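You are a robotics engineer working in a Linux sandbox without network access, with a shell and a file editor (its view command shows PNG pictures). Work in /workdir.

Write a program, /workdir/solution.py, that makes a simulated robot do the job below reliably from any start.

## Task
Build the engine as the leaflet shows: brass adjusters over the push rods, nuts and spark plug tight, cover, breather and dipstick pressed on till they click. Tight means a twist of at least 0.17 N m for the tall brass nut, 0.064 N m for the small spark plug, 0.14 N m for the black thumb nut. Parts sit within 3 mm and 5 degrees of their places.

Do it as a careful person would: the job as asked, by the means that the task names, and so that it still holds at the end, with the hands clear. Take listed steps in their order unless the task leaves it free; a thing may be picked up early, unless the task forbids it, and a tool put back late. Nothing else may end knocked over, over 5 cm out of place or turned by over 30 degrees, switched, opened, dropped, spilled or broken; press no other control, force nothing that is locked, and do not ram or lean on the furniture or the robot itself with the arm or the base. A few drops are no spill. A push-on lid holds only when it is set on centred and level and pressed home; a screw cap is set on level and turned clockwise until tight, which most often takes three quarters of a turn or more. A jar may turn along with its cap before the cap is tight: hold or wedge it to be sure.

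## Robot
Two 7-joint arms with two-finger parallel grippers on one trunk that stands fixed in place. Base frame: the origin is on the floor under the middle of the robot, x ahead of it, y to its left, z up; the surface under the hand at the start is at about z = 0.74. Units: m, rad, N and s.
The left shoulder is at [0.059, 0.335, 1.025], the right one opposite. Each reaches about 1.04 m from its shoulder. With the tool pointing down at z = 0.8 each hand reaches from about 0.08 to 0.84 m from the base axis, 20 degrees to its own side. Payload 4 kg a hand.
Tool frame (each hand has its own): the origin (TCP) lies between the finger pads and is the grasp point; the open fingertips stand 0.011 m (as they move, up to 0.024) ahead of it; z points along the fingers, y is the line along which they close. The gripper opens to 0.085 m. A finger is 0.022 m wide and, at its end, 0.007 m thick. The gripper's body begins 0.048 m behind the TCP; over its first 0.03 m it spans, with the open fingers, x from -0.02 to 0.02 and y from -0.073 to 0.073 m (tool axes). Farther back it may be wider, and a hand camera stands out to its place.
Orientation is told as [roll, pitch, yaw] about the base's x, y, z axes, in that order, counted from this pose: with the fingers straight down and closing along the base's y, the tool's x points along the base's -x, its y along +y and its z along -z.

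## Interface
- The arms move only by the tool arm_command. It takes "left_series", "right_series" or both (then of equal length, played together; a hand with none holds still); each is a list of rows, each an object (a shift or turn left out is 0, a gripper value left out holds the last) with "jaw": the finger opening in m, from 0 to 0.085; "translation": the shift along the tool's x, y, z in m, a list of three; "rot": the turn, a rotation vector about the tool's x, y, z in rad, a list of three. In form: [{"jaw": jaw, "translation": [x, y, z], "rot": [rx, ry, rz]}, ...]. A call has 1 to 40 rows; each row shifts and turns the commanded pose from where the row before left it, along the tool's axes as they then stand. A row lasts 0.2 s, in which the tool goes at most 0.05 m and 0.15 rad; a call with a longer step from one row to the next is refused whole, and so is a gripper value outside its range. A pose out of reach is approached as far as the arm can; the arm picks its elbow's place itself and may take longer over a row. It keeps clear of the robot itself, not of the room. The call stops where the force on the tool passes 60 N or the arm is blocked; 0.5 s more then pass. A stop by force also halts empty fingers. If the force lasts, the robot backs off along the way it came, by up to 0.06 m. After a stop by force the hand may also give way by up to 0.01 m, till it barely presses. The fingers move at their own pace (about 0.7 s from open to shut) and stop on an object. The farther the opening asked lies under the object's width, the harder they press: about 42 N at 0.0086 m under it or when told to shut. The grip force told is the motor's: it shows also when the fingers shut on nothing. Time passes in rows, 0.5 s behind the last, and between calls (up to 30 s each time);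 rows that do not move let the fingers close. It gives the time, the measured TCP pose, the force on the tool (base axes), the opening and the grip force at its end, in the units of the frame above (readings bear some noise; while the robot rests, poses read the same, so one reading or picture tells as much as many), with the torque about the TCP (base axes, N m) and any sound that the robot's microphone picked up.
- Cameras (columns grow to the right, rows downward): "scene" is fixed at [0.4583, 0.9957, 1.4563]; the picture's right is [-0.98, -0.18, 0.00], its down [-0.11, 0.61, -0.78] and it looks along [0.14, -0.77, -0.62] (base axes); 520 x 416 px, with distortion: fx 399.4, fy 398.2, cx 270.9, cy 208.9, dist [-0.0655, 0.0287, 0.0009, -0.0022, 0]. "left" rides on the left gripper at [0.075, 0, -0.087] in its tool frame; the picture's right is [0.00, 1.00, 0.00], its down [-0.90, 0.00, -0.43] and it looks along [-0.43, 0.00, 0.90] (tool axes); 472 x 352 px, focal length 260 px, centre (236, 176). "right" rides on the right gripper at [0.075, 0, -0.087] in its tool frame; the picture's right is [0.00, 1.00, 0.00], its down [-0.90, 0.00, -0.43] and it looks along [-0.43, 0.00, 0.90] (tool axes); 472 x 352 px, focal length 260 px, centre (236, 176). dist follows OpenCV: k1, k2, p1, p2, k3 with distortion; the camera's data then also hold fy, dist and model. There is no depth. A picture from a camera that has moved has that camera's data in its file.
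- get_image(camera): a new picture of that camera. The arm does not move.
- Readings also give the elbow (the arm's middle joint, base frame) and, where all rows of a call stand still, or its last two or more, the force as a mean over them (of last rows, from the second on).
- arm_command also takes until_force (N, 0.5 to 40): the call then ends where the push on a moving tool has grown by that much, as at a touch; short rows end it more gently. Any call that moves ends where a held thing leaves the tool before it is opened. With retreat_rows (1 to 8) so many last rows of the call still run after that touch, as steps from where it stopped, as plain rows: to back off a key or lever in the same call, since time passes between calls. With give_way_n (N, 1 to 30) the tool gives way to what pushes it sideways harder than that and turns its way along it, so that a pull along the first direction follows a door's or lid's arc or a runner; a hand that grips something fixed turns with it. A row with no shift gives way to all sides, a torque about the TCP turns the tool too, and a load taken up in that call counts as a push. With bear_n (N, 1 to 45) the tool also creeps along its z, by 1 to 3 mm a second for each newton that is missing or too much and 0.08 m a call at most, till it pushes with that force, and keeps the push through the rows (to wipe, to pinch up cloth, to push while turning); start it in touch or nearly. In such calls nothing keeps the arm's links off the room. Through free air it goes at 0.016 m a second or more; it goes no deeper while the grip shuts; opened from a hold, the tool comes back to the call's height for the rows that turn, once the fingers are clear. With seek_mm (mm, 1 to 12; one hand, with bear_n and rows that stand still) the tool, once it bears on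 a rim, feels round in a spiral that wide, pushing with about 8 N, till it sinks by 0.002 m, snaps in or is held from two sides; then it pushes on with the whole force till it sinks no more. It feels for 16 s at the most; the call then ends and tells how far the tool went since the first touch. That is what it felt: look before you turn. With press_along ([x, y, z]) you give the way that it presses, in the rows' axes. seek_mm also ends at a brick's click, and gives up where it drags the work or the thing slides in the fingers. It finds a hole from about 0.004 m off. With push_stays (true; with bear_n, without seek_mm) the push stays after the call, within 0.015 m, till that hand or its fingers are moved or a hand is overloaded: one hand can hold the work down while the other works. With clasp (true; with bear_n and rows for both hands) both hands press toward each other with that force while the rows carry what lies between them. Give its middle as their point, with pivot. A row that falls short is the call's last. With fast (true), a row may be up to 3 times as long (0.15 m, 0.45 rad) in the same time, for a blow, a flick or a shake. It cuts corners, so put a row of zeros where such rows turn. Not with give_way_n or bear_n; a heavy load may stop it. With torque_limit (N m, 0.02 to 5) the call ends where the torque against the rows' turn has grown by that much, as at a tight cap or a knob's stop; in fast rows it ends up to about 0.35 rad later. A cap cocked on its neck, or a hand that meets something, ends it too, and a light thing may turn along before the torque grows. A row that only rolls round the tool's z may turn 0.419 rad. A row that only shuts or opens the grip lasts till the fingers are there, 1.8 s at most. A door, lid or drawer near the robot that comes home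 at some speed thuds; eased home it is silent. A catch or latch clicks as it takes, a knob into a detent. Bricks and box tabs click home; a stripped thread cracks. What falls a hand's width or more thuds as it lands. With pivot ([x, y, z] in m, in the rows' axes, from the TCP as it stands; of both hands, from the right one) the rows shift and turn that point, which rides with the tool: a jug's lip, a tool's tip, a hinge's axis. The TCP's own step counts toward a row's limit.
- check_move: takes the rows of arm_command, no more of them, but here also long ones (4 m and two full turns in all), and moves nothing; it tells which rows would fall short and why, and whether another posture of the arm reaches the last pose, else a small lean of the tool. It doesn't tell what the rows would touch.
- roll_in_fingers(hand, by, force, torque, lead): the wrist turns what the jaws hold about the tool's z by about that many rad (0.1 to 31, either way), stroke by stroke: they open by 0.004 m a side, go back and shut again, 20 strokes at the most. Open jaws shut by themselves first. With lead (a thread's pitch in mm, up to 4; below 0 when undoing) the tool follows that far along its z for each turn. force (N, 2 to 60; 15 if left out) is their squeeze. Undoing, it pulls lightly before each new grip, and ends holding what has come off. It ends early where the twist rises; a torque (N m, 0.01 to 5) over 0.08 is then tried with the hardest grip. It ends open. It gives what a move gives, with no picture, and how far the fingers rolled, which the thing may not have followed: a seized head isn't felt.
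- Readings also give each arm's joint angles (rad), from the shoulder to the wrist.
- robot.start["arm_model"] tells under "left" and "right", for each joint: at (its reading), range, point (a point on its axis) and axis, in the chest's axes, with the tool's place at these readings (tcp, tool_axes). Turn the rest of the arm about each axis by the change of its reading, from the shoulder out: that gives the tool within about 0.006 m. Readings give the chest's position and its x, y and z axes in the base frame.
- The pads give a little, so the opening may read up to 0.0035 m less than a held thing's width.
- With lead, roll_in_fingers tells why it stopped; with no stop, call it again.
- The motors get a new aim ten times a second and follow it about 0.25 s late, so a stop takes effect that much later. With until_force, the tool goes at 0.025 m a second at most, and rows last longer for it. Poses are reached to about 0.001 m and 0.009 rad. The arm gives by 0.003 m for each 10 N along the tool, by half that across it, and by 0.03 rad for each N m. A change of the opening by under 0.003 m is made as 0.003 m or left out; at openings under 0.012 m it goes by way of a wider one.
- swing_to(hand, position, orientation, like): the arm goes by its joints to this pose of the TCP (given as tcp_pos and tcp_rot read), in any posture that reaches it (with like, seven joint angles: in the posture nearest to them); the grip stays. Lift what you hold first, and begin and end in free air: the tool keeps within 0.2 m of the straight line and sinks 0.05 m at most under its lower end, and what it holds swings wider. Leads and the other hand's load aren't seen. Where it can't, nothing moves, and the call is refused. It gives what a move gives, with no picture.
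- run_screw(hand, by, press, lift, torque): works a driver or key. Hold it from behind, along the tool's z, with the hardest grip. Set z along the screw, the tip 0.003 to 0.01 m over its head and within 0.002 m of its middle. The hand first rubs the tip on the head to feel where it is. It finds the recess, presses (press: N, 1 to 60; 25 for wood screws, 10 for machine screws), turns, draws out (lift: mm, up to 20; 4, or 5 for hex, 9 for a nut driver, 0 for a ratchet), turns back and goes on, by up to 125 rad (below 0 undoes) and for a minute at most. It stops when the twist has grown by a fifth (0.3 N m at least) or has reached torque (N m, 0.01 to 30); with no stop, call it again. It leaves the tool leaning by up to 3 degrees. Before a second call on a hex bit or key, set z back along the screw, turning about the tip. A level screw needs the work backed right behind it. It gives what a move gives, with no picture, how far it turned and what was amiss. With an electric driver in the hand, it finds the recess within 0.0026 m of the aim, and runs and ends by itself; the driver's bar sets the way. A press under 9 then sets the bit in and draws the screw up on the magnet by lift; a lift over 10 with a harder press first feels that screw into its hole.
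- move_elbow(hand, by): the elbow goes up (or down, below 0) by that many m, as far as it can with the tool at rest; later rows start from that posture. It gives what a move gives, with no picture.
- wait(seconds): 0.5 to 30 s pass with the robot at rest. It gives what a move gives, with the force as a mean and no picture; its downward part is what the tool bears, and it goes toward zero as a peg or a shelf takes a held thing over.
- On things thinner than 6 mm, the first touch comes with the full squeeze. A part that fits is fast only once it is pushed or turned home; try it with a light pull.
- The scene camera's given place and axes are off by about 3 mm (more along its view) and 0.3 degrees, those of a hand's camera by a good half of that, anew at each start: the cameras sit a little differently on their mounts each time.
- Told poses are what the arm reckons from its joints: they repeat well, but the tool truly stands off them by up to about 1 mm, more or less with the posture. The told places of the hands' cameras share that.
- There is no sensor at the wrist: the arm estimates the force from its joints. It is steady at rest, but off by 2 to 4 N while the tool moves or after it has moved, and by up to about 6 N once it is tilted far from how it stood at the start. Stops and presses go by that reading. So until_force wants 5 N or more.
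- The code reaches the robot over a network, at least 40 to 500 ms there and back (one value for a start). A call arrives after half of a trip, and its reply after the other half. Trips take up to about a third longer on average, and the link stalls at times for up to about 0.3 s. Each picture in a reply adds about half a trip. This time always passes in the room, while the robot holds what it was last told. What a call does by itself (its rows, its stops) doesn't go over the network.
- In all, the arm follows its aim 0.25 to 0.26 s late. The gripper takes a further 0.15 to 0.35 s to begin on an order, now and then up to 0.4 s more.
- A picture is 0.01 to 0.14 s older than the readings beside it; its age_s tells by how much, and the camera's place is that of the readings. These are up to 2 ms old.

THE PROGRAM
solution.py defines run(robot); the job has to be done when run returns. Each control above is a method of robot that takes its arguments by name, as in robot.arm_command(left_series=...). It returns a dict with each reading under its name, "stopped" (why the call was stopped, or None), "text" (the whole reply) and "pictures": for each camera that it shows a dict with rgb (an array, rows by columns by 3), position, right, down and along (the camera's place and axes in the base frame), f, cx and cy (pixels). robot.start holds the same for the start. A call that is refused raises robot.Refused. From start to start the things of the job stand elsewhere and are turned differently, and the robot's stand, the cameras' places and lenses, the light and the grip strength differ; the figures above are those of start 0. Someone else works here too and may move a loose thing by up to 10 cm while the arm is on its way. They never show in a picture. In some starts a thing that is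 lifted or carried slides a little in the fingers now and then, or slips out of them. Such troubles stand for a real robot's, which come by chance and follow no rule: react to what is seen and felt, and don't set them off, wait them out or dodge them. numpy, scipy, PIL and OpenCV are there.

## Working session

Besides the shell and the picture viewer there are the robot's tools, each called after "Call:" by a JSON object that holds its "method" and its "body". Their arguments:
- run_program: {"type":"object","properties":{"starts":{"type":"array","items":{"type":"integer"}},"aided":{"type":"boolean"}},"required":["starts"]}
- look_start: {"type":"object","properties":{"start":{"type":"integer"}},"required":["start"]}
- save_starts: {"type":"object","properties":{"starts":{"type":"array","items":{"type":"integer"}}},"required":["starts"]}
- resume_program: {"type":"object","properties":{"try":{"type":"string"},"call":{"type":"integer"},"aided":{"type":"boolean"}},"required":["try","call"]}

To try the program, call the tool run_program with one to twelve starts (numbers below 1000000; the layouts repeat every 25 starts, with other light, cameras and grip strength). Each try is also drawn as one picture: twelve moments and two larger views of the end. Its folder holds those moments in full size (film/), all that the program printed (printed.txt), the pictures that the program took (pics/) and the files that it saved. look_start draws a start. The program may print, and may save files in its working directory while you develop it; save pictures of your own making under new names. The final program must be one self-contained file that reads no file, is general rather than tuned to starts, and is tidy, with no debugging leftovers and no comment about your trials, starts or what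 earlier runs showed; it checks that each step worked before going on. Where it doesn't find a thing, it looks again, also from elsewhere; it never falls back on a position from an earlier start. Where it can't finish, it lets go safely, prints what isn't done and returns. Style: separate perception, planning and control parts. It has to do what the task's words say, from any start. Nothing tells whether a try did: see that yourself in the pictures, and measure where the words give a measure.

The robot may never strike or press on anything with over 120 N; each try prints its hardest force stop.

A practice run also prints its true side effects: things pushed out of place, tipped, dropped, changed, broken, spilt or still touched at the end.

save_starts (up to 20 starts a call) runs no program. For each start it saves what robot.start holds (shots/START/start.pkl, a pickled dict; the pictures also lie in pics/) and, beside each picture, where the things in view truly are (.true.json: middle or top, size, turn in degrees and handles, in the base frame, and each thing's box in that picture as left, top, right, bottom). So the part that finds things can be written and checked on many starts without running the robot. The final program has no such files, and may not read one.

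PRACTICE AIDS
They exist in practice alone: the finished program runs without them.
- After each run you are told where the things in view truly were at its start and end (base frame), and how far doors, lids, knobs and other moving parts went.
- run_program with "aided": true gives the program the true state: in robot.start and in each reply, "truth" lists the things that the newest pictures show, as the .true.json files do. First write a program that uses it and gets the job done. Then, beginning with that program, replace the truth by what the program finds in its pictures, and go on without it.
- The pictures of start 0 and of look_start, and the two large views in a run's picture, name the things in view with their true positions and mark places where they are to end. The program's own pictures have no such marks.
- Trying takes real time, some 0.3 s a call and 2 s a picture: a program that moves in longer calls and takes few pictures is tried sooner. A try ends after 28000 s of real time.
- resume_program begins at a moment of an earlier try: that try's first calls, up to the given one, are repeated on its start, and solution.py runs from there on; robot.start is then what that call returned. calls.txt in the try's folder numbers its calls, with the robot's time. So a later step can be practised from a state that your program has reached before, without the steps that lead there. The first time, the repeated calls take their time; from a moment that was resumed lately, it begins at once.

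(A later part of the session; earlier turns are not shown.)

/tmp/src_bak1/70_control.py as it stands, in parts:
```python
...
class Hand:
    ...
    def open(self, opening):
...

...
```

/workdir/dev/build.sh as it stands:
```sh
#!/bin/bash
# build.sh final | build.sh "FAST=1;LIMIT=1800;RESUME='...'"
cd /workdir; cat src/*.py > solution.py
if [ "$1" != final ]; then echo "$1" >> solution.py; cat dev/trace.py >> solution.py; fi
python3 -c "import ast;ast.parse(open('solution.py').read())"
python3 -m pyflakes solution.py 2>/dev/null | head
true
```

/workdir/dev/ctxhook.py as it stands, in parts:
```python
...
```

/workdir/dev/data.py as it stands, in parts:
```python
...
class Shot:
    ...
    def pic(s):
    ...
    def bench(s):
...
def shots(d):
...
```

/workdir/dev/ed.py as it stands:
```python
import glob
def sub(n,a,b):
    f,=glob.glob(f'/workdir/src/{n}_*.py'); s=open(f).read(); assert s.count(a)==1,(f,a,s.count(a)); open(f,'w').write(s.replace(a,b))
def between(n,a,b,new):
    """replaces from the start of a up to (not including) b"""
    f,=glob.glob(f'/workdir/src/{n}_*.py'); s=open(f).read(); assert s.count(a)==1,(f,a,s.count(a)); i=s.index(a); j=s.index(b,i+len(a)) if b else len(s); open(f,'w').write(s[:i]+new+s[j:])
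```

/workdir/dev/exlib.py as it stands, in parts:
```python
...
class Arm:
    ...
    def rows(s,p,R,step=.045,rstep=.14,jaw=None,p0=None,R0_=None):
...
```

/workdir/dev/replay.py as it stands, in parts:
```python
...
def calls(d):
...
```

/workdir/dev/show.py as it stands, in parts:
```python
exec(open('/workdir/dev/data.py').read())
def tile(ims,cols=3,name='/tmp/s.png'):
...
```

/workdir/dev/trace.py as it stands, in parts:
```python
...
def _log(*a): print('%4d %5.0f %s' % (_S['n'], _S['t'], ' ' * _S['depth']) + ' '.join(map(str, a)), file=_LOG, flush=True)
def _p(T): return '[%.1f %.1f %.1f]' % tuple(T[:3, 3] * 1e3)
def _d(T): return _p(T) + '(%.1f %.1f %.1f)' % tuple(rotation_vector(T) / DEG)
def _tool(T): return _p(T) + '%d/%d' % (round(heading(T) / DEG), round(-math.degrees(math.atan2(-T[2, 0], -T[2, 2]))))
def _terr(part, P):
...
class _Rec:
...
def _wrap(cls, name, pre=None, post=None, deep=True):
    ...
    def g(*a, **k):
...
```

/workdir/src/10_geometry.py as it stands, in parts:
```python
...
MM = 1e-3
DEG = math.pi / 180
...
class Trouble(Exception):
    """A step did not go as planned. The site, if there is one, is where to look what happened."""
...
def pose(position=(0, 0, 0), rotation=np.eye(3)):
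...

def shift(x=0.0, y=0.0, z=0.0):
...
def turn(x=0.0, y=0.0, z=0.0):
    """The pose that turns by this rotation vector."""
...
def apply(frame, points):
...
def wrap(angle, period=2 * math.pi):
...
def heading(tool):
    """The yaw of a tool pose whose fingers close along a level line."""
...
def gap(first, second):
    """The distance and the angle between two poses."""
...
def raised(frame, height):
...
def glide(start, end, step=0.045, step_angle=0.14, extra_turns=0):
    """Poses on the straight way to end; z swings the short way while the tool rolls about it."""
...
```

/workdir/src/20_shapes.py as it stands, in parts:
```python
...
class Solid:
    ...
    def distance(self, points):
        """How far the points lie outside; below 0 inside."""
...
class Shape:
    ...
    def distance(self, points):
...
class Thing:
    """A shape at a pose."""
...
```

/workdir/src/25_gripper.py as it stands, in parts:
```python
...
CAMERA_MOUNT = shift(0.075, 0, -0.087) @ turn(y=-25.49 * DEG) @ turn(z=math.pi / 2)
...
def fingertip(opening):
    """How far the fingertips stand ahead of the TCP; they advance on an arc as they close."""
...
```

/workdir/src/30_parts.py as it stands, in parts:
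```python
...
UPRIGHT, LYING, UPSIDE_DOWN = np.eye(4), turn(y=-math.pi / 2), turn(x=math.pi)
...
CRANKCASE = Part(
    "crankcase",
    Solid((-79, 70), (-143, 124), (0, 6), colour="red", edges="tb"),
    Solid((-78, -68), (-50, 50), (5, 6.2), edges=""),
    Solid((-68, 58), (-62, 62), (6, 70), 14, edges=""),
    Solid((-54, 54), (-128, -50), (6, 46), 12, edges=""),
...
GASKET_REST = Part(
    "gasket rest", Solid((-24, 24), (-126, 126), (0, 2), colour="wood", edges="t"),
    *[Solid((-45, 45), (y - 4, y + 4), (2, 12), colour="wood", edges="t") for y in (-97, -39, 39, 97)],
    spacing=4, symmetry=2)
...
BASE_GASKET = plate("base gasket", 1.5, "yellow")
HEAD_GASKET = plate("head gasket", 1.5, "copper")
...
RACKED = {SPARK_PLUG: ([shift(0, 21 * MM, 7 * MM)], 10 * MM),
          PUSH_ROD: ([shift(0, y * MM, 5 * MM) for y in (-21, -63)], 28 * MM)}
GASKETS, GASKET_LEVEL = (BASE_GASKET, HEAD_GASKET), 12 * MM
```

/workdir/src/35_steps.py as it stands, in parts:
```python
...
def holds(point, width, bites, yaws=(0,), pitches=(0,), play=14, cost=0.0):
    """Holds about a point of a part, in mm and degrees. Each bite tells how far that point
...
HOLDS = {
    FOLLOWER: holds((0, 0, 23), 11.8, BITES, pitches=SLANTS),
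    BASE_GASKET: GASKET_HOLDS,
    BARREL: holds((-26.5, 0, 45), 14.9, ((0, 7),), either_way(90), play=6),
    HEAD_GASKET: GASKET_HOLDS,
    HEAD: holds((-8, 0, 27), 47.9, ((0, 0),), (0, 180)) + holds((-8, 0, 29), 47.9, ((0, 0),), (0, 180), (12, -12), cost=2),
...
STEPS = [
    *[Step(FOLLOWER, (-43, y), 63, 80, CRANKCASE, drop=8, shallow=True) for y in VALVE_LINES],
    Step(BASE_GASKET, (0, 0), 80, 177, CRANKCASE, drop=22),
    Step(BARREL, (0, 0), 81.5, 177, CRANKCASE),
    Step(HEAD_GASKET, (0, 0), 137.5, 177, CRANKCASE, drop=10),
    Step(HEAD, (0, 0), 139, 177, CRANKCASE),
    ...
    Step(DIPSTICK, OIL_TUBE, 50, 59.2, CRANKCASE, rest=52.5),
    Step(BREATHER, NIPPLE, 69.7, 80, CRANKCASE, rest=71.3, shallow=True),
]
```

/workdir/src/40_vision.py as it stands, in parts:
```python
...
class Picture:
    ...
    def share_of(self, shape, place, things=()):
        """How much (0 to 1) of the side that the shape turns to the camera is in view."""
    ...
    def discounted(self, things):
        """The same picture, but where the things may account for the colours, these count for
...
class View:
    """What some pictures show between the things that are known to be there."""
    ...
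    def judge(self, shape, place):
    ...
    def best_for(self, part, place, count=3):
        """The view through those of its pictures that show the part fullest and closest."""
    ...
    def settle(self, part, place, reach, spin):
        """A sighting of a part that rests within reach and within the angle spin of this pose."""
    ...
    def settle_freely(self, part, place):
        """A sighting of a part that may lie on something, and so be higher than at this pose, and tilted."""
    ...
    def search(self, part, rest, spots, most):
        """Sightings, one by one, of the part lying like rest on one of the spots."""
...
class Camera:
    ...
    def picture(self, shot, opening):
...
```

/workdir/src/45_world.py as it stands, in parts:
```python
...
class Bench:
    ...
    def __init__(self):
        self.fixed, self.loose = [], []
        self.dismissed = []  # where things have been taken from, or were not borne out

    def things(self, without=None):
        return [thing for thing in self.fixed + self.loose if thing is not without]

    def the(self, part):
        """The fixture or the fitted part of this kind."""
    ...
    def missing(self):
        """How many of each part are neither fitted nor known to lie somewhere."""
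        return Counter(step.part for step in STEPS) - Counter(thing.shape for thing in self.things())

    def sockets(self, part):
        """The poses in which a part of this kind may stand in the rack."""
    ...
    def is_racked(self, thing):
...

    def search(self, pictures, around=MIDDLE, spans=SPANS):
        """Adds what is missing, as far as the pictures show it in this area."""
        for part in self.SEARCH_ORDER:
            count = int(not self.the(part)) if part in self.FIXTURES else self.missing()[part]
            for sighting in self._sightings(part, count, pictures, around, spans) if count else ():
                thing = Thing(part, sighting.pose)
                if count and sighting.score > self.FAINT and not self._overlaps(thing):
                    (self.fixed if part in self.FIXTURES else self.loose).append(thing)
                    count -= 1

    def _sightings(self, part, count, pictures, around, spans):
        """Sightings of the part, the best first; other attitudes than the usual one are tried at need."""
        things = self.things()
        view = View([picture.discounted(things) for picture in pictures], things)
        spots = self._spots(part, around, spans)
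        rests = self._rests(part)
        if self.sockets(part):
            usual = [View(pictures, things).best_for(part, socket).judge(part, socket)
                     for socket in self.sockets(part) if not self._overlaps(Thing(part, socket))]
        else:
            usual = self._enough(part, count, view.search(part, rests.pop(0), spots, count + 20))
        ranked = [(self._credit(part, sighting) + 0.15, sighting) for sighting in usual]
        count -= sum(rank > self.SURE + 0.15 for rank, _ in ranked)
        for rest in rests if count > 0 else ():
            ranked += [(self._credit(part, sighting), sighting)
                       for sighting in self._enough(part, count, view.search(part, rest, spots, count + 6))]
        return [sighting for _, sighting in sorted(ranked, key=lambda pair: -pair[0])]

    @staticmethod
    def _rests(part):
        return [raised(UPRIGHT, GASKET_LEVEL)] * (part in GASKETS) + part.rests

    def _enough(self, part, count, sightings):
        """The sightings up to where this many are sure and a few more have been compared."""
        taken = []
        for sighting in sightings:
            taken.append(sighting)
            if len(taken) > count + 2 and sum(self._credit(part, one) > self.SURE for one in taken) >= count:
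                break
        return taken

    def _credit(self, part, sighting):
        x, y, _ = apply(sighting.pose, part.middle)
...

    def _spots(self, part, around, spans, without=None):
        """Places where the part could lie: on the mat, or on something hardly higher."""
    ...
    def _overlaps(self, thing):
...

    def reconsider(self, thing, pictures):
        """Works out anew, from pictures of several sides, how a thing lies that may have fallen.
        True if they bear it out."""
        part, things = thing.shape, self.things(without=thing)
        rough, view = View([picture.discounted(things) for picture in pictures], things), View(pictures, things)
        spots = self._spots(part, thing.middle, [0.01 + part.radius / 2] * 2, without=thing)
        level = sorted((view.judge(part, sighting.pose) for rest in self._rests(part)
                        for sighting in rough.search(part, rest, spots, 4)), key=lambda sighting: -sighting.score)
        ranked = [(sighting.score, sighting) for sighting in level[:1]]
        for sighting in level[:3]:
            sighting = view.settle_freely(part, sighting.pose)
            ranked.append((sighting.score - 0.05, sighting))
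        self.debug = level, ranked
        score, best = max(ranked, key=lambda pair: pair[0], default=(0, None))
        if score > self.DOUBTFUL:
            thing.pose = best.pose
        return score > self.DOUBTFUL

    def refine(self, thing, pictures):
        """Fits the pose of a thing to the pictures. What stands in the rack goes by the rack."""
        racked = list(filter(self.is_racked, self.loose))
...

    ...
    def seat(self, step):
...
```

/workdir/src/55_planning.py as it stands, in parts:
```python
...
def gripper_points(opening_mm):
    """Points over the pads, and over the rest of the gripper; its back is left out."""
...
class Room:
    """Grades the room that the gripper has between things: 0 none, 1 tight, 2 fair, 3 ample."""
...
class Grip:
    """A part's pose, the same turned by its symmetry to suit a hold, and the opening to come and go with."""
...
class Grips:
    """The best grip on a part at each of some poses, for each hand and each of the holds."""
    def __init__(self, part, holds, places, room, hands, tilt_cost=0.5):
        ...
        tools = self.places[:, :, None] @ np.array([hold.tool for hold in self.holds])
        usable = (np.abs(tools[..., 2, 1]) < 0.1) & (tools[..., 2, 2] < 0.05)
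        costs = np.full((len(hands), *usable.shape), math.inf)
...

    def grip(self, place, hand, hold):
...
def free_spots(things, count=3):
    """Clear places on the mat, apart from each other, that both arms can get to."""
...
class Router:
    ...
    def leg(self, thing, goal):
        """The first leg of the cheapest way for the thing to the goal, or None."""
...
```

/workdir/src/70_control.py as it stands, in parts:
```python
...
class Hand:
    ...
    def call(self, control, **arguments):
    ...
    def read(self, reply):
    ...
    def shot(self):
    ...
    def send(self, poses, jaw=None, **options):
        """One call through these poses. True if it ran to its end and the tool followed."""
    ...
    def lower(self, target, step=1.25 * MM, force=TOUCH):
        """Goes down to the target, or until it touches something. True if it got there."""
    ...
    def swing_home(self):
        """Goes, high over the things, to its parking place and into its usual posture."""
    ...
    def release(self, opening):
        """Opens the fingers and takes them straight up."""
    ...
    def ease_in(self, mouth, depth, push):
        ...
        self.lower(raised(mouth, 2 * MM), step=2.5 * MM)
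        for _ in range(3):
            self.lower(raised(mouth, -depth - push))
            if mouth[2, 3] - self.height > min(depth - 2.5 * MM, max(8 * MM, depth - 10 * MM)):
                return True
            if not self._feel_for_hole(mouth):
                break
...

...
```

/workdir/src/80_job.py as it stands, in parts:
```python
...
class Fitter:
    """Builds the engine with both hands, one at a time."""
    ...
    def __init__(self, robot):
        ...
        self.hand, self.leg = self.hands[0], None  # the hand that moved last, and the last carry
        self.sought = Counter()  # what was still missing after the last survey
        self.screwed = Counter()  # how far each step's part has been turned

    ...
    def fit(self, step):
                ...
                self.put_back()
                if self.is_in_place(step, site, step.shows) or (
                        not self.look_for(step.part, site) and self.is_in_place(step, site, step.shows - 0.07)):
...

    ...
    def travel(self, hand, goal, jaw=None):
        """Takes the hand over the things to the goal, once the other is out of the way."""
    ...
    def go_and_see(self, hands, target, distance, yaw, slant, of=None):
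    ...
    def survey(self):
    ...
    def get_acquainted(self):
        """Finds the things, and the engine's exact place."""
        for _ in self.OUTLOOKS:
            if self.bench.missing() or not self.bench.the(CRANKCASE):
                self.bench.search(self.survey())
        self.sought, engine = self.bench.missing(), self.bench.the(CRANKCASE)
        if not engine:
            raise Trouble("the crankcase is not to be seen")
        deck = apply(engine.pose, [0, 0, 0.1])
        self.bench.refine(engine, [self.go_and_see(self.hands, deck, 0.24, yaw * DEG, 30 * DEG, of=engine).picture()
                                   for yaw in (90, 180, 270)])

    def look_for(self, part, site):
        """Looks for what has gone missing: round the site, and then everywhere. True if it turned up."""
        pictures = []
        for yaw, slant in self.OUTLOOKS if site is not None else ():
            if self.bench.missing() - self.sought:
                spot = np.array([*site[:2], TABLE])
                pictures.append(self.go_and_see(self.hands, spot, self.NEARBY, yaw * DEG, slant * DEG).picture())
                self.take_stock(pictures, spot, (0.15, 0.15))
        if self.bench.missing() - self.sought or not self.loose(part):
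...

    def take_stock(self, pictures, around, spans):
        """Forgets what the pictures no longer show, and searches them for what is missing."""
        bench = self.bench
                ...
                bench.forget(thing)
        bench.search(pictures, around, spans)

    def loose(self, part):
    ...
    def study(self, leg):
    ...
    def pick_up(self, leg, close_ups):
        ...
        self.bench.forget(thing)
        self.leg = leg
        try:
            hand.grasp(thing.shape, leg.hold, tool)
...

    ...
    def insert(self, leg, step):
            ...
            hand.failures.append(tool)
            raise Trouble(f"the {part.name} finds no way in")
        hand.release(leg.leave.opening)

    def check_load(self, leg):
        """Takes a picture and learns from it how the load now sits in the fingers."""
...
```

```bash
cd /workdir; cat > /tmp/e2.py <<'E'
import sys; sys.path.insert(0,'/workdir/dev')
from ed import *
sub(45,'''        self.dismissed = []  # where things have been taken from, or were not borne out
''','''        self.dismissed = []  # where things have been taken from, or were not borne out
        self.mirages = []  # sightings that a close look has just refuted
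        self.at_first = View([])  # how the bench looked before the work began
''')
sub(45,'''        return Counter(step.part for step in STEPS) - Counter(thing.shape for thing in self.things())''','''        return KIT - Counter(thing.shape for thing in self.things())''')
sub(35,'''rest=71.3, shallow=True),
]''','''rest=71.3, shallow=True),
]
KIT = Counter(step.part for step in STEPS)''')
between(45,'''    def search(self, pictures''','''    def _credit(''','''    def search(self, pictures, around=MIDDLE, spans=SPANS):
        """Adds what is missing, as far as the pictures show it in this area, and gives what it added."""
        known = self.things()
        for part in self.SEARCH_ORDER:
            count = int(not self.the(part)) if part in self.FIXTURES else self.missing()[part]
            for sighting in self._sightings(part, count, pictures, around, spans) if count else ():
                thing = Thing(part, sighting.pose)
                if count and sighting.score > self.FAINT and not self._overlaps(thing):
                    (self.fixed if part in self.FIXTURES else self.loose).append(thing)
                    count -= 1
        return [thing for thing in self.loose if thing not in known]

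    def remember(self, pictures):
        """Keeps the first pictures, to tell a part that has fallen from what merely looks like one."""
        self.at_first = View(pictures, map(copy.copy, self.things()))

    def _sightings(self, part, count, pictures, around, spans):
        """Sightings of the part, the best first; other attitudes than the usual one are tried at need."""
        things = self.things()
        view = View([picture.discounted(things) for picture in pictures], things)
        spots, rests = self._spots(part, around, spans), self._rests(part)
        if self.sockets(part):
            usual = (View(pictures, things).best_for(part, socket).judge(part, socket)
                     for socket in self.sockets(part) if not self._overlaps(Thing(part, socket)))
        else:
            usual = view.search(part, rests.pop(0), spots, count + 20)
        ranked = [(self._credit(part, sighting) + 0.15, sighting) for sighting in self._enough(part, count, usual)]
        count -= sum(rank > self.SURE + 0.15 for rank, _ in ranked)
        for rest in rests if count > 0 else ():
            ranked += [(self._credit(part, sighting), sighting)
                       for sighting in self._enough(part, count, view.search(part, rest, spots, count + 12))]
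        return [sighting for _, sighting in sorted(ranked, key=lambda pair: -pair[0])]

    @staticmethod
    def _rests(part):
        return [raised(UPRIGHT, GASKET_LEVEL)] * (part in GASKETS) + part.rests

    def _enough(self, part, count, sightings):
        """The sightings up to where this many are sure and a few more have been compared."""
        taken = []
        for sighting in itertools.filterfalse(partial(self._is_mirage, part), sightings):
            taken.append(sighting)
            if len(taken) > count + 2 and sum(self._credit(part, one) > self.SURE for one in taken) >= count:
                break
        return taken

    def _is_mirage(self, part, sighting):
        """Whether the sighting has been refuted, or showed at first too, when all such parts were elsewhere."""
        middle = apply(sighting.pose, part.middle)
        if any(mirage.shape is part and mirage.distance(middle) < 5 * MM for mirage in self.mirages):
            return True
        parts = [thing for thing in self.at_first.things if thing.shape in KIT]
        if sum(thing.shape is part for thing in parts) < KIT[part] or any(t.distance(middle) < 0.01 for t in parts):
            return False
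        before = self.at_first.best_for(part, sighting.pose).settle(part, sighting.pose, 2 * MM, 0.05)
        return before.score > 0.6 * sighting.score

''')
between(45,'''    def reconsider(self''','''    def refine(''','''    def reconsider(self, thing, pictures):
        """Works out anew, from pictures of several sides, how a thing lies that may have fallen.
        True if they bear it out; otherwise it is forgotten."""
        part, things = thing.shape, self.things(without=thing)
        rough, view = View([picture.discounted(things) for picture in pictures], things), View(pictures, things)
        spots = self._spots(part, thing.middle, [0.01 + part.radius / 2] * 2, without=thing)
        places = [thing.pose] + [sighting.pose for rest in self._rests(part)
                                 for sighting in rough.search(part, rest, spots, 3)]
        best = max((view.judge(part, place) for place in places), key=lambda sighting: sighting.score)
        propped = view.settle_freely(part, best.pose)
        if propped.score > best.score + 0.06 and not self.is_racked(Thing(part, best.pose)):
            best = propped
        if best.score > self.DOUBTFUL:
            thing.pose = best.pose
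        else:
            self.loose.remove(thing)
            self.mirages.append(thing)
        return thing in self.loose

''')
sub(55,'usable = (np.abs(tools[..., 2, 1]) < 0.1)','usable = (np.abs(tools[..., 2, 1]) < 0.22)')
sub(80,'''        for _ in self.OUTLOOKS:
            if self.bench.missing() or not self.bench.the(CRANKCASE):
                self.bench.search(self.survey())
        self.sought, engine = self.bench.missing(), self.bench.the(CRANKCASE)
        if not engine:
            raise Trouble("the crankcase is not to be seen")
        deck = apply(engine.pose, [0, 0, 0.1])
        self.bench.refine(engine, [self.go_and_see(self.hands, deck, 0.24, yaw * DEG, 30 * DEG, of=engine).picture()
                                   for yaw in (90, 180, 270)])
''','''        for _ in self.OUTLOOKS:
            if self.bench.missing() or not self.bench.the(CRANKCASE):
                pictures = self.survey()
                self.bench.search(pictures)
                self.bench.remember(pictures)
        self.sought, engine = self.bench.missing(), self.bench.the(CRANKCASE)
        if not engine:
            raise Trouble("the crankcase is not to be seen")
        self.bench.refine(engine, self.look_round(engine, apply(engine.pose, [0, 0, 0.1]), 0.24))

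    def look_round(self, thing, target, distance):
        """Pictures of this point of the thing from three sides, as far as the arms get there."""
        pictures = []
        for yaw in (90, 180, 270):
            with suppress(Trouble):
                pictures.append(self.go_and_see(self.hands, target, distance, yaw * DEG, 30 * DEG, of=thing).picture())
        return pictures
''')
sub(80,'''        pictures = []
        for yaw, slant in self.OUTLOOKS if site''','''        pictures = []
        self.bench.mirages.clear()
        for yaw, slant in self.OUTLOOKS if site''')
sub(80,'''        """Forgets what the pictures no longer show, and searches them for what is missing."""''','''        """Forgets what the pictures no longer show, searches them for what is missing, and has a
        close look at what turns up."""''')
sub(80,'''        bench.search(pictures, around, spans)
''','''        for _ in range(3):
            if all([bench.reconsider(thing, self.look_round(thing, thing.middle, self.CLOSE + thing.shape.radius / 2))
                    for thing in bench.search(pictures, around, spans)]):
                break
''')
sub(80,'''        self.sought = Counter()  # what''','''        self.delivered = None  # the step whose part was last let go in its place
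        self.sought = Counter()  # what''')
sub(80,'''                if self.is_in_place(step, site, step.shows) or (''','''                if self.delivered is step and self.is_in_place(step, site, step.shows) or (''')
sub(80,'''        self.leg = leg
        try:''','''        self.leg, self.delivered = leg, None
        try:''')
sub(80,'''finds no way in")
        hand.release(leg.leave.opening)
''','''finds no way in")
        self.delivered = step
        hand.release(leg.leave.opening)
''')
E
python3 /tmp/e2.py
cat > /tmp/l.py <<'E'
exec(open('/workdir/dev/show.py').read())
import glob,os
for d in ['038_start0','038_start101','038_start106','038_start111','037_start107','039_start103','039_start105','039_start108','039_start110','040_start102','040_start104','040_start109']:
    st,c=calls(d); S=shots(d)
    class R: Refused=KeyError; start=st
    f=Fitter(R()); out=[]
    for n,s in S.items():
        if s.stack[0]=='pick_up' and s.part in GASKETS:
            b=s.bench(); th=[t for t in b.loose if t.shape is s.part][0]
            for ex in (True,False):
                room=Room([o for o in b.things(th) if not ex or o.shape is not GASKET_REST]); g=Grips(th.shape,HOLDS[th.shape],[th.pose],room,f.hands)
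                tot=(g.costs+g.hold_costs)[0]; h,k=np.unravel_index(tot.argmin(),tot.shape); out.append('h%d c%.1f p%.0f'%(k//2,tot.min(),(g.grip(0,h,k).opening-g.holds[k].width)*1e3))
            out.append('|')
    sc=[]
    for n,s in S.items():
        if s.stack[0]=='study' and s.part in RACKED:
            b=s.bench()
            for part in RACKED:
                for P in b.sockets(part):
                    th=[t for t in b.loose if gap(t.pose,P)[0]<MM]; ts=b.things(th[0] if th else None)
                    if s.pic.share_of(part,P,ts)>.4: sc.append('%s%s%.2f'%(part.name[0],'+' if th else '-',View([s.pic],ts).judge(part,P).score))
    print(d,*out,*sc)
E
python3 /tmp/l.py
```

```text
038_start0 h0 c0.2 p6 h1 c0.5 p6 | h0 c0.2 p6 h0 c0.2 p6 | s+0.71 p+0.71 p+0.77 s-0.26 p+0.75 p+0.72 s-0.31 p-0.00 p+0.76
038_start101 h0 c0.2 p6 h1 c0.5 p6 | h0 c0.2 p6 h0 c0.2 p6 | s+0.76 p+0.79 p+0.86 s-0.30 p+0.80 p+0.82 s-0.34 p-0.27 p+0.79 s-0.21 p-0.33 p+0.74 s-0.29 p-0.09 p+0.55
038_start106 h0 c0.2 p6 h0 c0.2 p6 | h0 c0.2 p6 h0 c0.2 p6 | s+0.67 p+0.68 p+0.77 s-0.25 p+0.73 p+0.75 s-0.36 p+0.80 p+0.72 s-0.37 p-0.00 p+0.77 s-0.37 p-0.21 p+0.23 s-0.21 p-0.12 p-0.28 s-0.27 p-0.29 p-0.00 s-0.22 p-0.00 p-0.07 s-0.21 p-0.08 p-0.08 s-0.29 p-0.01 p-0.14
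038_start111 h0 c0.2 p6 h0 c0.2 p6 | h0 c0.2 p6 h1 c0.5 p6 | s+0.74 p+0.67 p+0.60 s-0.31 p+0.45 p+0.67 s-0.28 p+0.76 p-0.00
037_start107 h0 c0.9 p6 h0 c0.9 p6 | h0 c0.2 p6 h1 c1.2 p6 | s+0.75 p+0.75 p+0.86 s-0.35 p+0.67 p+0.78 s-0.48 p+0.80 p-0.35
039_start103 h0 c0.2 p6 h1 c0.5 p6 | h0 c0.2 p6 h0 c0.2 p6 | s+0.73 p+0.80 p+0.84 s-0.37 p+0.71 p+0.70 s-0.34 p+0.75 p-0.42
039_start105 h3 c2.1 p6 h3 c2.1 p6 | h3 c2.1 p6 h3 c2.1 p6 | h0 cinf p0 h0 cinf p0 | h3 c1.6 p6 h0 cinf p0 | h0 c0.2 p6 h2 c0.5 p6 | h0 c0.2 p6 h1 c1.2 p6 | s+0.72 p+0.80 p+0.84 s-0.28 p+0.79 p+0.79 s-0.31 p+0.73 p-0.00
039_start108 h0 cinf p0 h0 cinf p0 | h0 c0.2 p6 h0 c0.2 p6 | h0 c0.2 p6 h1 c0.5 p6 | s+0.71 p+0.70 p+0.84 s-0.44 p+0.71 p+0.72 s-0.36 p+0.71 p-0.34
039_start110 h0 c0.2 p6 h0 c0.2 p6 | h0 c0.2 p6 h1 c0.5 p6 | s+0.73 p+0.79 p+0.85 s-0.36 p+0.74 p+0.77 s-0.38 p+0.81 p-0.25
040_start102 h0 c0.2 p6 h0 c0.2 p6 |
040_start104 h0 c0.9 p6 h0 c0.9 p6 | h0 c0.2 p6 h1 c0.5 p6 | h0 c0.4 p6 h0 c0.4 p6 | s+0.62 p+0.66 p+0.75 s-0.28 s-0.12 p+0.72 p+0.62 s-0.37 p-0.00 p+0.68 s-0.13 s-0.25 p-0.16
040_start109 h0 c0.2 p6 h2 c0.5 p6 |
```

```bash
cd /workdir; grep -c "look_round\|delivered" src/80_job.py; grep -c "_is_mirage" src/45_world.py; for d in 105 108; do echo == $d; awk '/===== 2 /{p=1} /===== 3 /{p=0} p' runs/039_start$d/log.txt | grep -v _tap | cut -c1-170 | head -48; done
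```

```text
7
2
== 105
 104   208 fit ===== 2 base gasket
 104   208  is_in_place -> False
 104   208   choose -> base gasket left [652.4 279.6 776.5]92/0 > [515.1 49.0 866.5]90/0 final c2.4 w9 p6,6
 109   220   review -> base gasket lead 0.24 moved [-0.1  0.1  0. ] 0deg score 0.93 T[ 0.9 -0.6 -0.2] tilt 0/0
 109   220   pick_up base gasket left [652.4 279.7 776.5]92/0 > [515.1 49.0 866.5]90/0 final c2.2 w9 p6,6
 112   223    review -> base gasket lead 1.00 moved [ 0.  -0.3  0. ] 0deg score 0.92 T[ 1.  -0.9 -0.2] tilt 0/0
 112   223    refine -> base gasket by [-0.   0.1  0. ] T[ 1.  -0.8 -0.2] tilt 0/0
 116   231     TROUBLE in grasp Trouble the fingers did not close on the base gasket as they should
 118   234  is_in_place -> False
 121   239   take_stock [652.4 279.5 740. ] ['base gasket']
 121   239    search -> base gasket [708.3 281.6 752.0] tilt 0 T[ 1.3 -0.7 -0.2] tilt 0/0
 121   239   choose -> base gasket left [652.7 279.6 776.5]-88/0 > [515.1 49.0 866.5]-90/0 final c2.5 w9 p6,6
 124   245   review -> base gasket lead 0.25 moved [ 0.3 -0.3  0. ] 0deg score 0.93 T[ 1.6 -1.  -0.2] tilt 0/0
 124   245   pick_up base gasket left [653.0 279.4 776.5]-88/0 > [515.1 49.0 866.5]-90/0 final c2.2 w9 p6,6
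 127   248    review -> base gasket lead 1.00 moved [-0.1  0.2  0. ] 0deg score 0.92 T[ 1.4 -0.8 -0.2] tilt 0/0
 127   248    refine -> base gasket by [ 0.1 -0.1  0. ] T[ 1.5 -0.9 -0.2] tilt 0/0
 131   256     TROUBLE in grasp Trouble the fingers did not close on the base gasket as they should
 133   260  is_in_place -> False
 136   264   take_stock [652.9 279.5 740. ] ['base gasket']
 136   264    search -> base gasket [707.5 284.2 740.0] tilt 0 T[  0.5   1.8 -12.2] tilt 0/0
 136   264   choose -> barrel left [573.4 307.8 802.0]91/0 > [400.0 19.5 802.0]180/0 aside c0.4 w15 p6,6
 139   275   pick_up barrel left [573.8 308.1 802.0]91/0 > [419.5 -0.0 802.0]90/0 aside c0.2 w15 p6,6
 142   278    refine -> barrel by [0.1 0.3 0. ] T[ 1.2 -0.5  0. ] tilt 0/0
 146   285     TROUBLE in grasp Trouble the fingers did not close on the barrel as they should
 148   289  is_in_place -> False
 151   294   take_stock [573.7 307.9 740. ] ['barrel']
 151   294    search -> barrel [467.4 340.5 740.0] tilt 0 T[ 0.4 -0.5  0. ] tilt 0/0
 151   294   choose -> base gasket left [652.0 281.1 764.5]-87/0 > [515.1 49.0 866.5]-90/0 final c3.8 w9 p6,6
 154   300   review -> base gasket lead 0.06 moved [ 4.6 -3.8  0. ] 91deg score 0.68 T[  5.1  -2.  -12.2] tilt 0/0
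 157   308   review -> base gasket lead 0.07 moved [ 0. -0.  0.] 0deg score 0.60 T[  5.2  -2.  -12.2] tilt 0/0
 160   317   review -> base gasket lead 0.07 moved [ 0.1 -1.4  0. ] 0deg score 0.57 T[  5.3  -3.4 -12.2] tilt 0/0
 160   317   pick_up base gasket left [703.4 327.2 764.5]-178/0 > [515.1 49.0 866.5]-90/0 final c1.6 w9 p6,6
 167   329     TROUBLE in grasp Trouble the fingers met something at the base gasket
 169   332  is_in_place -> False
 172   335   take_stock [703.4 327.2 740. ] ['base gasket']
 172   335    search -> base gasket [709.4 283.3 752.0] tilt 0 T[ 1.4 -0.  -0.2] tilt 0/0
 172   335   choose -> base gasket left [653.9 280.8 770.5]92/0 > [515.1 49.0 860.5]90/0 final c2.6 w9 p6,6
 175   345   review -> base gasket lead 0.25 moved [ 0.  -0.1  0. ] 0deg score 0.93 T[ 1.4 -0.2 -0.2] tilt 0/0
 175   345   pick_up base gasket left [653.9 280.7 770.5]93/0 > [515.1 49.0 860.5]90/0 final c2.3 w9 p6,6
 178   349    review -> base gasket lead 1.00 moved [-0.1 -0.1  0. ] 0deg score 0.92 T[ 1.3 -0.3 -0.2] tilt 0/0
 178   349    refine -> base gasket by [0.1 0.1 0. ] T[ 1.4 -0.2 -0.2] tilt 0/0
 182   356    grasp -> w 8.8 off [0.3 -0.0 -0.2](-0.1 0.0 -0.2)
 183   358   insert 
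 186   362    sight_load -> 0.76/1.00 mid [ 0.4  0.  -0.8] turn [ 0.  -0.1  0. ] T[ 0.7 -1.2  0.5] tilt 0/0
 186   362    drift -> crankcase [0.  0.2 0. ] 0.04deg
 186   362    ease_in mouth [515.1 49.2 934.9]90/0 depth 78.9
 190   379    ease_in -> True at [0.4 0.1] rel bottom 2.6
 193   382   drift -> crankcase [-0.3  0.   0.1] 0.06deg
== 108
 104   225 fit ===== 2 base gasket
 104   225  is_in_place -> False
 104   225   choose -> barrel left [531.1 339.8 802.0]106/0 > [390.3 -16.9 802.0]150/0 aside c0.3 w15 p6,6
 109   237   review -> base gasket lead 1.00 moved [0.2 0.5 0. ] 0deg score 0.93 T[-0.5 -0.6 -0.2] tilt 0/0
 109   237   pick_up barrel left [531.3 340.2 802.0]105/0 > [383.1 -9.7 802.0]120/0 aside c0.2 w15 p6,6
 112   241    refine -> barrel by [0.1 0.1 0. ] T[-1.  -0.8  0. ] tilt 0/0
 116   249    grasp -> w 14.9 off [-0.1 -0.2 -0.5](-0.0 -0.2 -0.1)
 117   251   set_down [406.1 3.5 740.0](0.0 0.0 30.0)
 123   266  is_in_place -> False
 123   266   choose -> base gasket left [651.0 329.7 770.5]92/0 > [514.1 99.5 860.5]90/0 final c0.4 w9 p6,6
 126   272   review -> base gasket lead 0.24 moved [ 0.2 -0.2  0. ] 0deg score 0.93 T[-0.2 -0.8 -0.2] tilt 0/0
 126   272   pick_up base gasket left [651.2 329.6 770.5]92/0 > [514.1 99.5 860.5]90/0 final c0.3 w9 p6,6
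 129   276    review -> base gasket lead 1.00 moved [ 0.1 -0.1  0. ] 0deg score 0.93 T[-0.2 -0.9 -0.2] tilt 0/0
 129   276    refine -> base gasket by [-0.   0.1  0. ] T[-0.2 -0.8 -0.2] tilt 0/0
 133   284    grasp -> w 8.9 off [-0.1 -0.2 -0.7](-0.1 0.1 0.2)
 134   286   insert 
 137   290    sight_load -> 0.75/1.00 mid [ 0.1  0.  -0.5] turn [-0.  -0.1  0. ] T[-0.5 -0.3  0.1] tilt 0/0
 137   290    drift -> crankcase [-0.4  0.1 -0. ] -0.04deg
 137   290    ease_in mouth [513.8 99.9 935.7]90/0 depth 79.7
 141   308    ease_in -> True at [ 0.1 -0.5] rel bottom 1.6
 144   312   drift -> crankcase [-0.2  0.3 -0. ] -0.06deg
 144   312   sight_at -> base gasket 0.87 (0.75/1.00) off [-0.1 0.2 1.1](0.3 -0.0 0.3) T[-0.4 -0.3  0.8] tilt 0/0
 144   312  is_in_place -> True
```

```bash
cd /workdir; cat > /tmp/l.py <<'E'
exec(open('/workdir/dev/show.py').read())
st,c=calls('039_start105')
for n in list(range(113,119))+list(range(128,132))+list(range(179,183)):
    nm,k,o=c[n-1]; rows=k.get('left_series',[])
    print(n,nm,len(rows),{a:b for a,b in k.items() if a!='left_series'},rows and rows[0].get('jaw'),np.array(o['left_tcp_pos'])*1e3,'w %.1f'%(o['left_grip_width']*1e3),'gf',o['left_grasp_force'],np.array(o['left_contact_force']),o.get('stopped'))
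print([ (w,round(fingertip(w*MM)*1e3,1)) for w in (0,9,15,85)])
E
python3 /tmp/l.py
```

```text
113 arm_command 2 {} None [652.4 279.9 836.3] w 14.8 gf 0.1 [-0.5 -1.5  1.9] None
114 arm_command 13 {'until_force': 8} None [652.3 279.3 784.5] w 14.8 gf 0.1 [ 0.7 -1.7 -0.1] None
115 arm_command 5 {'until_force': 5} None [652.7 279.5 776.2] w 14.8 gf 0.0 [-1.3 -1.5  1.9] None
116 arm_command 1 {} 0.0 [652.9 279.6 777.2] w 0.0 gf 28.5 [-1.1 -0.3  4. ] None
117 arm_command 1 {} 0.0149 [652.8 279.7 775.8] w 14.8 gf 0.1 [ 0.2 -1.8  0.5] None
118 arm_command 7 {} None [652.4 279.6 846.7] w 14.8 gf 0.2 [-1.5 -1.5  0.2] None
128 arm_command 2 {} None [653.  279.9 836.4] w 14.8 gf 0.0 [ 0.7 -3.   1.2] None
129 arm_command 13 {'until_force': 8} None [653.3 280.  784.2] w 14.8 gf 0.0 [ 1.  -2.1  1.2] None
130 arm_command 4 {'until_force': 5} None [653.  279.7 776.3] w 14.8 gf 0.0 [-0.4 -1.4  2. ] None
131 arm_command 1 {} 0.0 [653.5 279.2 777.2] w 0.0 gf 29.0 [ 0.  -1.1  4. ] None
179 arm_command 2 {} None [653.5 280.5 830.1] w 15.2 gf 0.0 [-0.3 -2.7  2.6] None
180 arm_command 13 {'until_force': 8} None [654.1 280.4 777.7] w 15.2 gf 0.0 [ 1.  -1.3  2.6] None
181 arm_command 4 {'until_force': 5} None [653.9 280.3 770.6] w 15.2 gf 0.1 [ 0.5 -0.8  1.2] None
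182 arm_command 1 {} 0.0 [653.9 280.3 770.7] w 8.8 gf 39.2 [ 0.6 -0.8  1.3] None
[(0, 23.7), (9, 24.0), (15, 24.0), (85, 10.6)]
```

```bash
cd /workdir; cat > dev/x_gasket.py <<'E'
def _xb(f):
    for hand in f.hands:
        with suppress(Trouble): hand.swing_home()
    f.get_acquainted(); _S['f'] = f
    b = f.bench; step = STEPS[4]
    g, = f.loose(HEAD_GASKET); spot = free_spots(b.things())[0]
    leg = f.router.leg(g, raised(b.seat(step), 0.01))
    if not leg: g, = f.loose(BASE_GASKET); leg = f.router.leg(g, raised(b.seat(step), 0.01))
    part = g.shape
    f.pick_up(leg, f.study(leg)); h = leg.hand
    P = shift(*spot + [0.007, 0, 0.006]); f.set_down(leg, Grip(P, P, 0.015)); g.pose = shift(*spot + [0.007, 0, 0])
    tz = lambda: [(np.round(np.array(t['centre']) * 1e3, 1).tolist(), t['tilt']) for t in _S['truth'] if part.name in t['name']]
    for name, press, squeeze in (('touch full', 0, 10), ('touch soft', 0, 1.5), ('10N soft', 10, 1.5), ('20N soft', 20, 1.5), ('20N full', 20, 10), ('35N soft', 35, 2.5), ('10N mid', 10, 4)):
        b.reconsider(g, f.look_round(g, g.middle, 0.22))
        if g not in b.loose: _log('lost'); return
        _log('gasket', _d(g.pose), _terr(part, g.pose))
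        hold = HOLDS[part][-1] if abs(wrap(heading(g.pose @ HOLDS[part][-1].tool) - heading(leg.take.place @ leg.hold.tool))) < 1.6 else HOLDS[part][-2]
        tool = g.pose @ hold.tool
        f.travel(h, raised(tool, 0.03), 0.015); h.lower(raised(tool, 6 * MM), step=4 * MM); h.lower(raised(tool, -4 * MM), step=MM)
        z0 = h.height
        if press: h.send([raised(h.aim, -(press - 5) * 0.3 * MM)] * 2)
        z1 = h.height
        o = h.call('arm_command', **{h.side + '_series': [{'jaw': max(hold.width - squeeze * MM, 0)}]}); h.jaw = 0; aim = h.aim; h.read(o); h.aim = aim
        _log('X', name, 'z %.1f %.1f %.1f' % (z0 * 1e3, z1 * 1e3, h.height * 1e3), 'w %.1f' % (h.opening * 1e3), 'gf', o[h.side + '_grasp_force'], 'F', o[h.side + '_contact_force'])
        h.send(glide(h.aim, raised(h.aim, 0.025), 4 * MM)); h.shot(); _log('X   lifted w %.1f' % (h.opening * 1e3), h.stopped, tz())
        if h.opening > 5 * MM and not h.stopped and tz() and tz()[0][0][2] > 748:
            h.send(glide(h.aim, raised(h.aim, 0.1), 0.03) + glide(raised(h.aim, 0.1), h.aim, 0.03)); h.shot(); _log('X   shaken w %.1f' % (h.opening * 1e3), h.stopped, tz())
            h.lower(raised(tool, MM), step=3 * MM)
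        h.release(0.02)
Fitter.build = _xb
E
cat >> dev/hooks.py <<'E'
_wrap(Bench, 'reconsider', lambda b, t, pics: t.pose.copy(), lambda r, old, b, t, pics: '%s %s %s moved %s score %.2f %s' % (r, t.shape.name, _p(t.pose), (t.middle - apply(old, t.shape.middle)) * 1e3, View(pics, b.things(t)).judge(t.shape, t.pose).score, _terr(t.shape, t.pose)))
if globals().get('X'): exec(open('/workdir/dev/%s.py' % X).read())
E
dev/build.sh "X='x_gasket';LIMIT=1200"
```

```text
(no output)
```

Call:
{"method": "run_program", "body": {"starts": [103], "aided": true}}

```text
start 103: the program ran to its end; ended at 570 s after 237 calls; force stops 0; side effects: none; picture: runs/041_start103/film.png
truly, at the start (base frame, m): cam follower middle [0.696, 0.021, 0.754], turned -128.0 degrees; push rod middle [0.7, -0.241, 0.791], turned -90.0 degrees; cam follower middle [0.583, -0.114, 0.754], turned 90.0 degrees; push rod middle [0.7, -0.283, 0.791], turned -90.0 degrees; yellow base gasket middle [0.7, 0.332, 0.753], turned -88.0 degrees; cylinder barrel middle [0.498, 0.316, 0.768], turned -101.0 degrees; copper head gasket middle [0.7, 0.468, 0.753], turned -93.0 degrees; finned cylinder head middle [0.441, 0.52, 0.774], turned 123.0 degrees; rocker assembly middle [0.372, -0.094, 0.756], turned -29.0 degrees; tall brass nut middle [0.749, -0.242, 0.751], turned -47.0 degrees; tall brass nut middle [0.784, -0.022, 0.751], turned 18.0 degrees; tall brass nut middle [0.571, -0.169, 0.751], turned 78.0 degrees; tall brass nut middle [0.423, 0.116, 0.751], turned -144.0 degrees; small spark plug middle [0.7, -0.199, 0.78], turned -90.0 degrees; black thumb nut middle [0.684, 0.156, 0.747], turned -87.0 degrees; red rocker cover middle [0.735, -0.435, 0.762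], turned 110.0 degrees
truly, at the end (base frame, m): cam follower middle [0.696, 0.021, 0.754], turned -128.0 degrees; push rod middle [0.7, -0.241, 0.791], turned -90.0 degrees; cam follower middle [0.583, -0.114, 0.754], turned 90.0 degrees; push rod middle [0.7, -0.283, 0.791], turned -90.0 degrees; yellow base gasket middle [0.7, 0.332, 0.753], turned -88.0 degrees; cylinder barrel middle [0.498, 0.316, 0.768], turned -101.0 degrees; copper head gasket middle [0.387, 0.02, 0.741], turned -90.0 degrees; finned cylinder head middle [0.441, 0.52, 0.774], turned 123.0 degrees; rocker assembly middle [0.372, -0.094, 0.756], turned -29.0 degrees; tall brass nut middle [0.749, -0.242, 0.751], turned -47.0 degrees; tall brass nut middle [0.784, -0.022, 0.751], turned 18.0 degrees; tall brass nut middle [0.571, -0.169, 0.751], turned 78.0 degrees; tall brass nut middle [0.423, 0.116, 0.751], turned -144.0 degrees; small spark plug middle [0.7, -0.199, 0.78], turned -90.0 degrees; black thumb nut middle [0.684, 0.156, 0.747], turned -87.0 degrees; red rocker cover middle [0.735, -0.435, 0.762], turned 110.0 degrees
```

```bash
cd /workdir; grep "X \|gasket \[\|TROUBLE\|END\|lost\|reconsider" runs/041_start103/log.txt | grep -v get_acq | cut -c1-170
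```

```text
  76   173 reconsider -> True head gasket [388.2 21.5 740.0] moved [1.2 1.4 0. ] score 0.87 T[ 0.2  1.4 -0.2] tilt 0/0
  76   173 gasket [388.2 21.5 740.0](0.0 0.0 0.3) T[ 0.2  1.4 -0.2] tilt 0/0
  84   202 X touch full z 764.2 764.2 765.3 w 0.0 gf 34.1 F [0.4, 0.1, 2.9]
  86   203 X   lifted w 0.0 stopped in row 3 (left hand): the held thing left the tool; the commanded pose is now the measured one [([382.0, 20.0, 741.0], 0)]
  99   230 reconsider -> True head gasket [388.5 21.4 740.0] moved [ 0.2 -0.   0. ] score 0.88 T[-0.5  1.4 -0.2] tilt 0/0
  99   230 gasket [388.5 21.4 740.0](0.0 0.0 0.3) T[-0.5  1.4 -0.2] tilt 0/0
 107   258 X touch soft z 764.3 764.3 764.9 w 7.2 gf 0.3 F [0.7, 0.7, 2.4]
 109   260 X   lifted w 7.2  [([382.0, 20.0, 741.0], 0)]
 123   288 reconsider -> True head gasket [389.5 21.6 740.0] moved [1.  0.1 0. ] score 0.88 T[ 0.5  1.5 -0.2] tilt 0/0
 123   288 gasket [389.5 21.6 740.0](0.0 0.0 0.7) T[ 0.5  1.5 -0.2] tilt 0/0
 132   318 X 10N soft z 764.3 764.3 765.2 w 8.1 gf 0.1 F [-1.9, 0.5, 6.4]
 134   320 X   lifted w 8.1  [([383.0, 20.0, 741.0], 0)]
 147   347 reconsider -> True head gasket [390.2 21.5 740.0] moved [ 0.8 -0.1  0. ] score 0.88 T[ 0.2  1.4 -0.2] tilt 0/0
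 147   347 gasket [390.2 21.5 740.0](0.0 0.0 0.5) T[ 0.2  1.4 -0.2] tilt 0/0
 156   377 X 20N soft z 764.4 764.3 765.0 w 8.1 gf 0.0 F [-0.7, 1.3, 12.0]
 158   379 X   lifted w 8.1  [([384.0, 20.0, 741.0], 0)]
 172   408 reconsider -> True head gasket [391.2 21.4 740.0] moved [ 1.  -0.1  0. ] score 0.88 T[ 0.2  1.3 -0.2] tilt 0/0
 172   408 gasket [391.2 21.4 740.0](0.0 0.0 0.8) T[ 0.2  1.3 -0.2] tilt 0/0
 182   440 X 20N full z 764.4 764.3 765.2 w 0.0 gf 34.2 F [-1.6, 3.0, 9.7]
 184   441 X   lifted w 0.0 stopped in row 4 (left hand): the held thing left the tool; the commanded pose is now the measured one [([385.0, 21.0, 741.0], 0)]
 197   468 reconsider -> True head gasket [392.4 21.8 740.0] moved [1.2 0.4 0. ] score 0.88 T[ 0.4  0.7 -0.2] tilt 0/0
 197   468 gasket [392.4 21.8 740.0](0.0 0.0 0.5) T[ 0.4  0.7 -0.2] tilt 0/0
 206   499 X 35N soft z 764.3 764.2 764.7 w 6.4 gf 3.0 F [-3.1, 3.4, 21.2]
 208   501 X   lifted w 5.6  [([387.0, 20.0, 741.0], 0)]
 222   529 reconsider -> True head gasket [393.7 21.5 740.0] moved [ 1.3 -0.2  0. ] score 0.88 T[-0.3  1.5 -0.2] tilt 0/0
 222   529 gasket [393.7 21.5 740.0](0.0 0.0 0.6) T[-0.3  1.5 -0.2] tilt 0/0
 231   560 X 10N mid z 764.1 764.1 765.2 w 0.0 gf 33.9 F [-0.2, 0.3, 7.2]
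 233   561 X   lifted w 4.0 stopped in row 3 (left hand): the held thing left the tool; the commanded pose is now the measured one [([387.0, 20.0, 741.0], 0)]
 237   570 END real 481 cpu 107
```

```bash
cd /workdir; python3 - <<'E'
s=open('dev/x_gasket.py').read()
s=s.replace("for name, press, squeeze in (('touch full', 0, 10), ('touch soft', 0, 1.5), ('10N soft', 10, 1.5), ('20N soft', 20, 1.5), ('20N full', 20, 10), ('35N soft', 35, 2.5), ('10N mid', 10, 4)):","for name, press, squeeze, pitch in (('45 soft', 8, 1.5, 45), ('20 soft', 8, 1.5, 20), ('55 soft', 8, 1.5, 57), ('45 full', 8, 10, 45)):")
s=s.replace("        tool = g.pose @ hold.tool\n","""        tool = g.pose @ hold.tool
        tip = tool @ shift(z=0.024); tool = tip @ turn(y=pitch * DEG) @ shift(11 * MM, 0, -0.024)
        if tool[2, 0] < 0: tool = tip @ turn(y=-pitch * DEG) @ shift(-11 * MM, 0, -0.024)
        if (tool @ CAMERA_MOUNT)[2, 3] < tool[2, 3] + 0.08: tool = tip @ turn(y=-pitch * DEG) @ shift(-11 * MM, 0, -0.024)
        pts = apply(tool, gripper_points(15)[0]); low = pts[pts[:, 2] < pts[:, 2].min() + 1e-4].mean(0); tool = shift(*tip[:3, 3] - low) @ tool
""")
s=s.replace("h.lower(raised(tool, -4 * MM), step=MM)","h.lower(raised(tool, -6 * MM), step=MM); _log('X touch rel %.1f' % ((h.height - tool[2, 3]) * 1e3), _tool(tool))")
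open('dev/x_gasket.py','w').write(s)
E
dev/build.sh "X='x_gasket';LIMIT=1200"
```

```text
(no output)
```

Call:
{"method": "run_program", "body": {"starts": [103], "aided": true}}

```text
start 103: the program ran to its end; ended at 405 s after 173 calls; force stops 0; side effects: none; picture: runs/042_start103/film.png
truly, at the start (base frame, m): cam follower middle [0.696, 0.021, 0.754], turned -128.0 degrees; push rod middle [0.7, -0.241, 0.791], turned -90.0 degrees; cam follower middle [0.583, -0.114, 0.754], turned 90.0 degrees; push rod middle [0.7, -0.283, 0.791], turned -90.0 degrees; yellow base gasket middle [0.7, 0.332, 0.753], turned -88.0 degrees; cylinder barrel middle [0.498, 0.316, 0.768], turned -101.0 degrees; copper head gasket middle [0.7, 0.468, 0.753], turned -93.0 degrees; finned cylinder head middle [0.441, 0.52, 0.774], turned 123.0 degrees; rocker assembly middle [0.372, -0.094, 0.756], turned -29.0 degrees; tall brass nut middle [0.749, -0.242, 0.751], turned -47.0 degrees; tall brass nut middle [0.784, -0.022, 0.751], turned 18.0 degrees; tall brass nut middle [0.571, -0.169, 0.751], turned 78.0 degrees; tall brass nut middle [0.423, 0.116, 0.751], turned -144.0 degrees; small spark plug middle [0.7, -0.199, 0.78], turned -90.0 degrees; black thumb nut middle [0.684, 0.156, 0.747], turned -87.0 degrees; red rocker cover middle [0.735, -0.435, 0.762], turned 110.0 degrees
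truly, at the end (base frame, m): cam follower middle [0.696, 0.021, 0.754], turned -128.0 degrees; push rod middle [0.7, -0.241, 0.791], turned -90.0 degrees; cam follower middle [0.583, -0.114, 0.754], turned 90.0 degrees; push rod middle [0.7, -0.283, 0.791], turned -90.0 degrees; yellow base gasket middle [0.7, 0.332, 0.753], turned -88.0 degrees; cylinder barrel middle [0.498, 0.316, 0.768], turned -101.0 degrees; copper head gasket middle [0.378, 0.024, 0.741], turned -88.0 degrees; finned cylinder head middle [0.441, 0.52, 0.774], turned 123.0 degrees; rocker assembly middle [0.372, -0.094, 0.756], turned -29.0 degrees; tall brass nut middle [0.749, -0.242, 0.751], turned -47.0 degrees; tall brass nut middle [0.784, -0.022, 0.751], turned 18.0 degrees; tall brass nut middle [0.571, -0.169, 0.751], turned 78.0 degrees; tall brass nut middle [0.423, 0.116, 0.751], turned -144.0 degrees; small spark plug middle [0.7, -0.199, 0.78], turned -90.0 degrees; black thumb nut middle [0.684, 0.156, 0.747], turned -87.0 degrees; red rocker cover middle [0.735, -0.435, 0.762], turned 110.0 degrees
```

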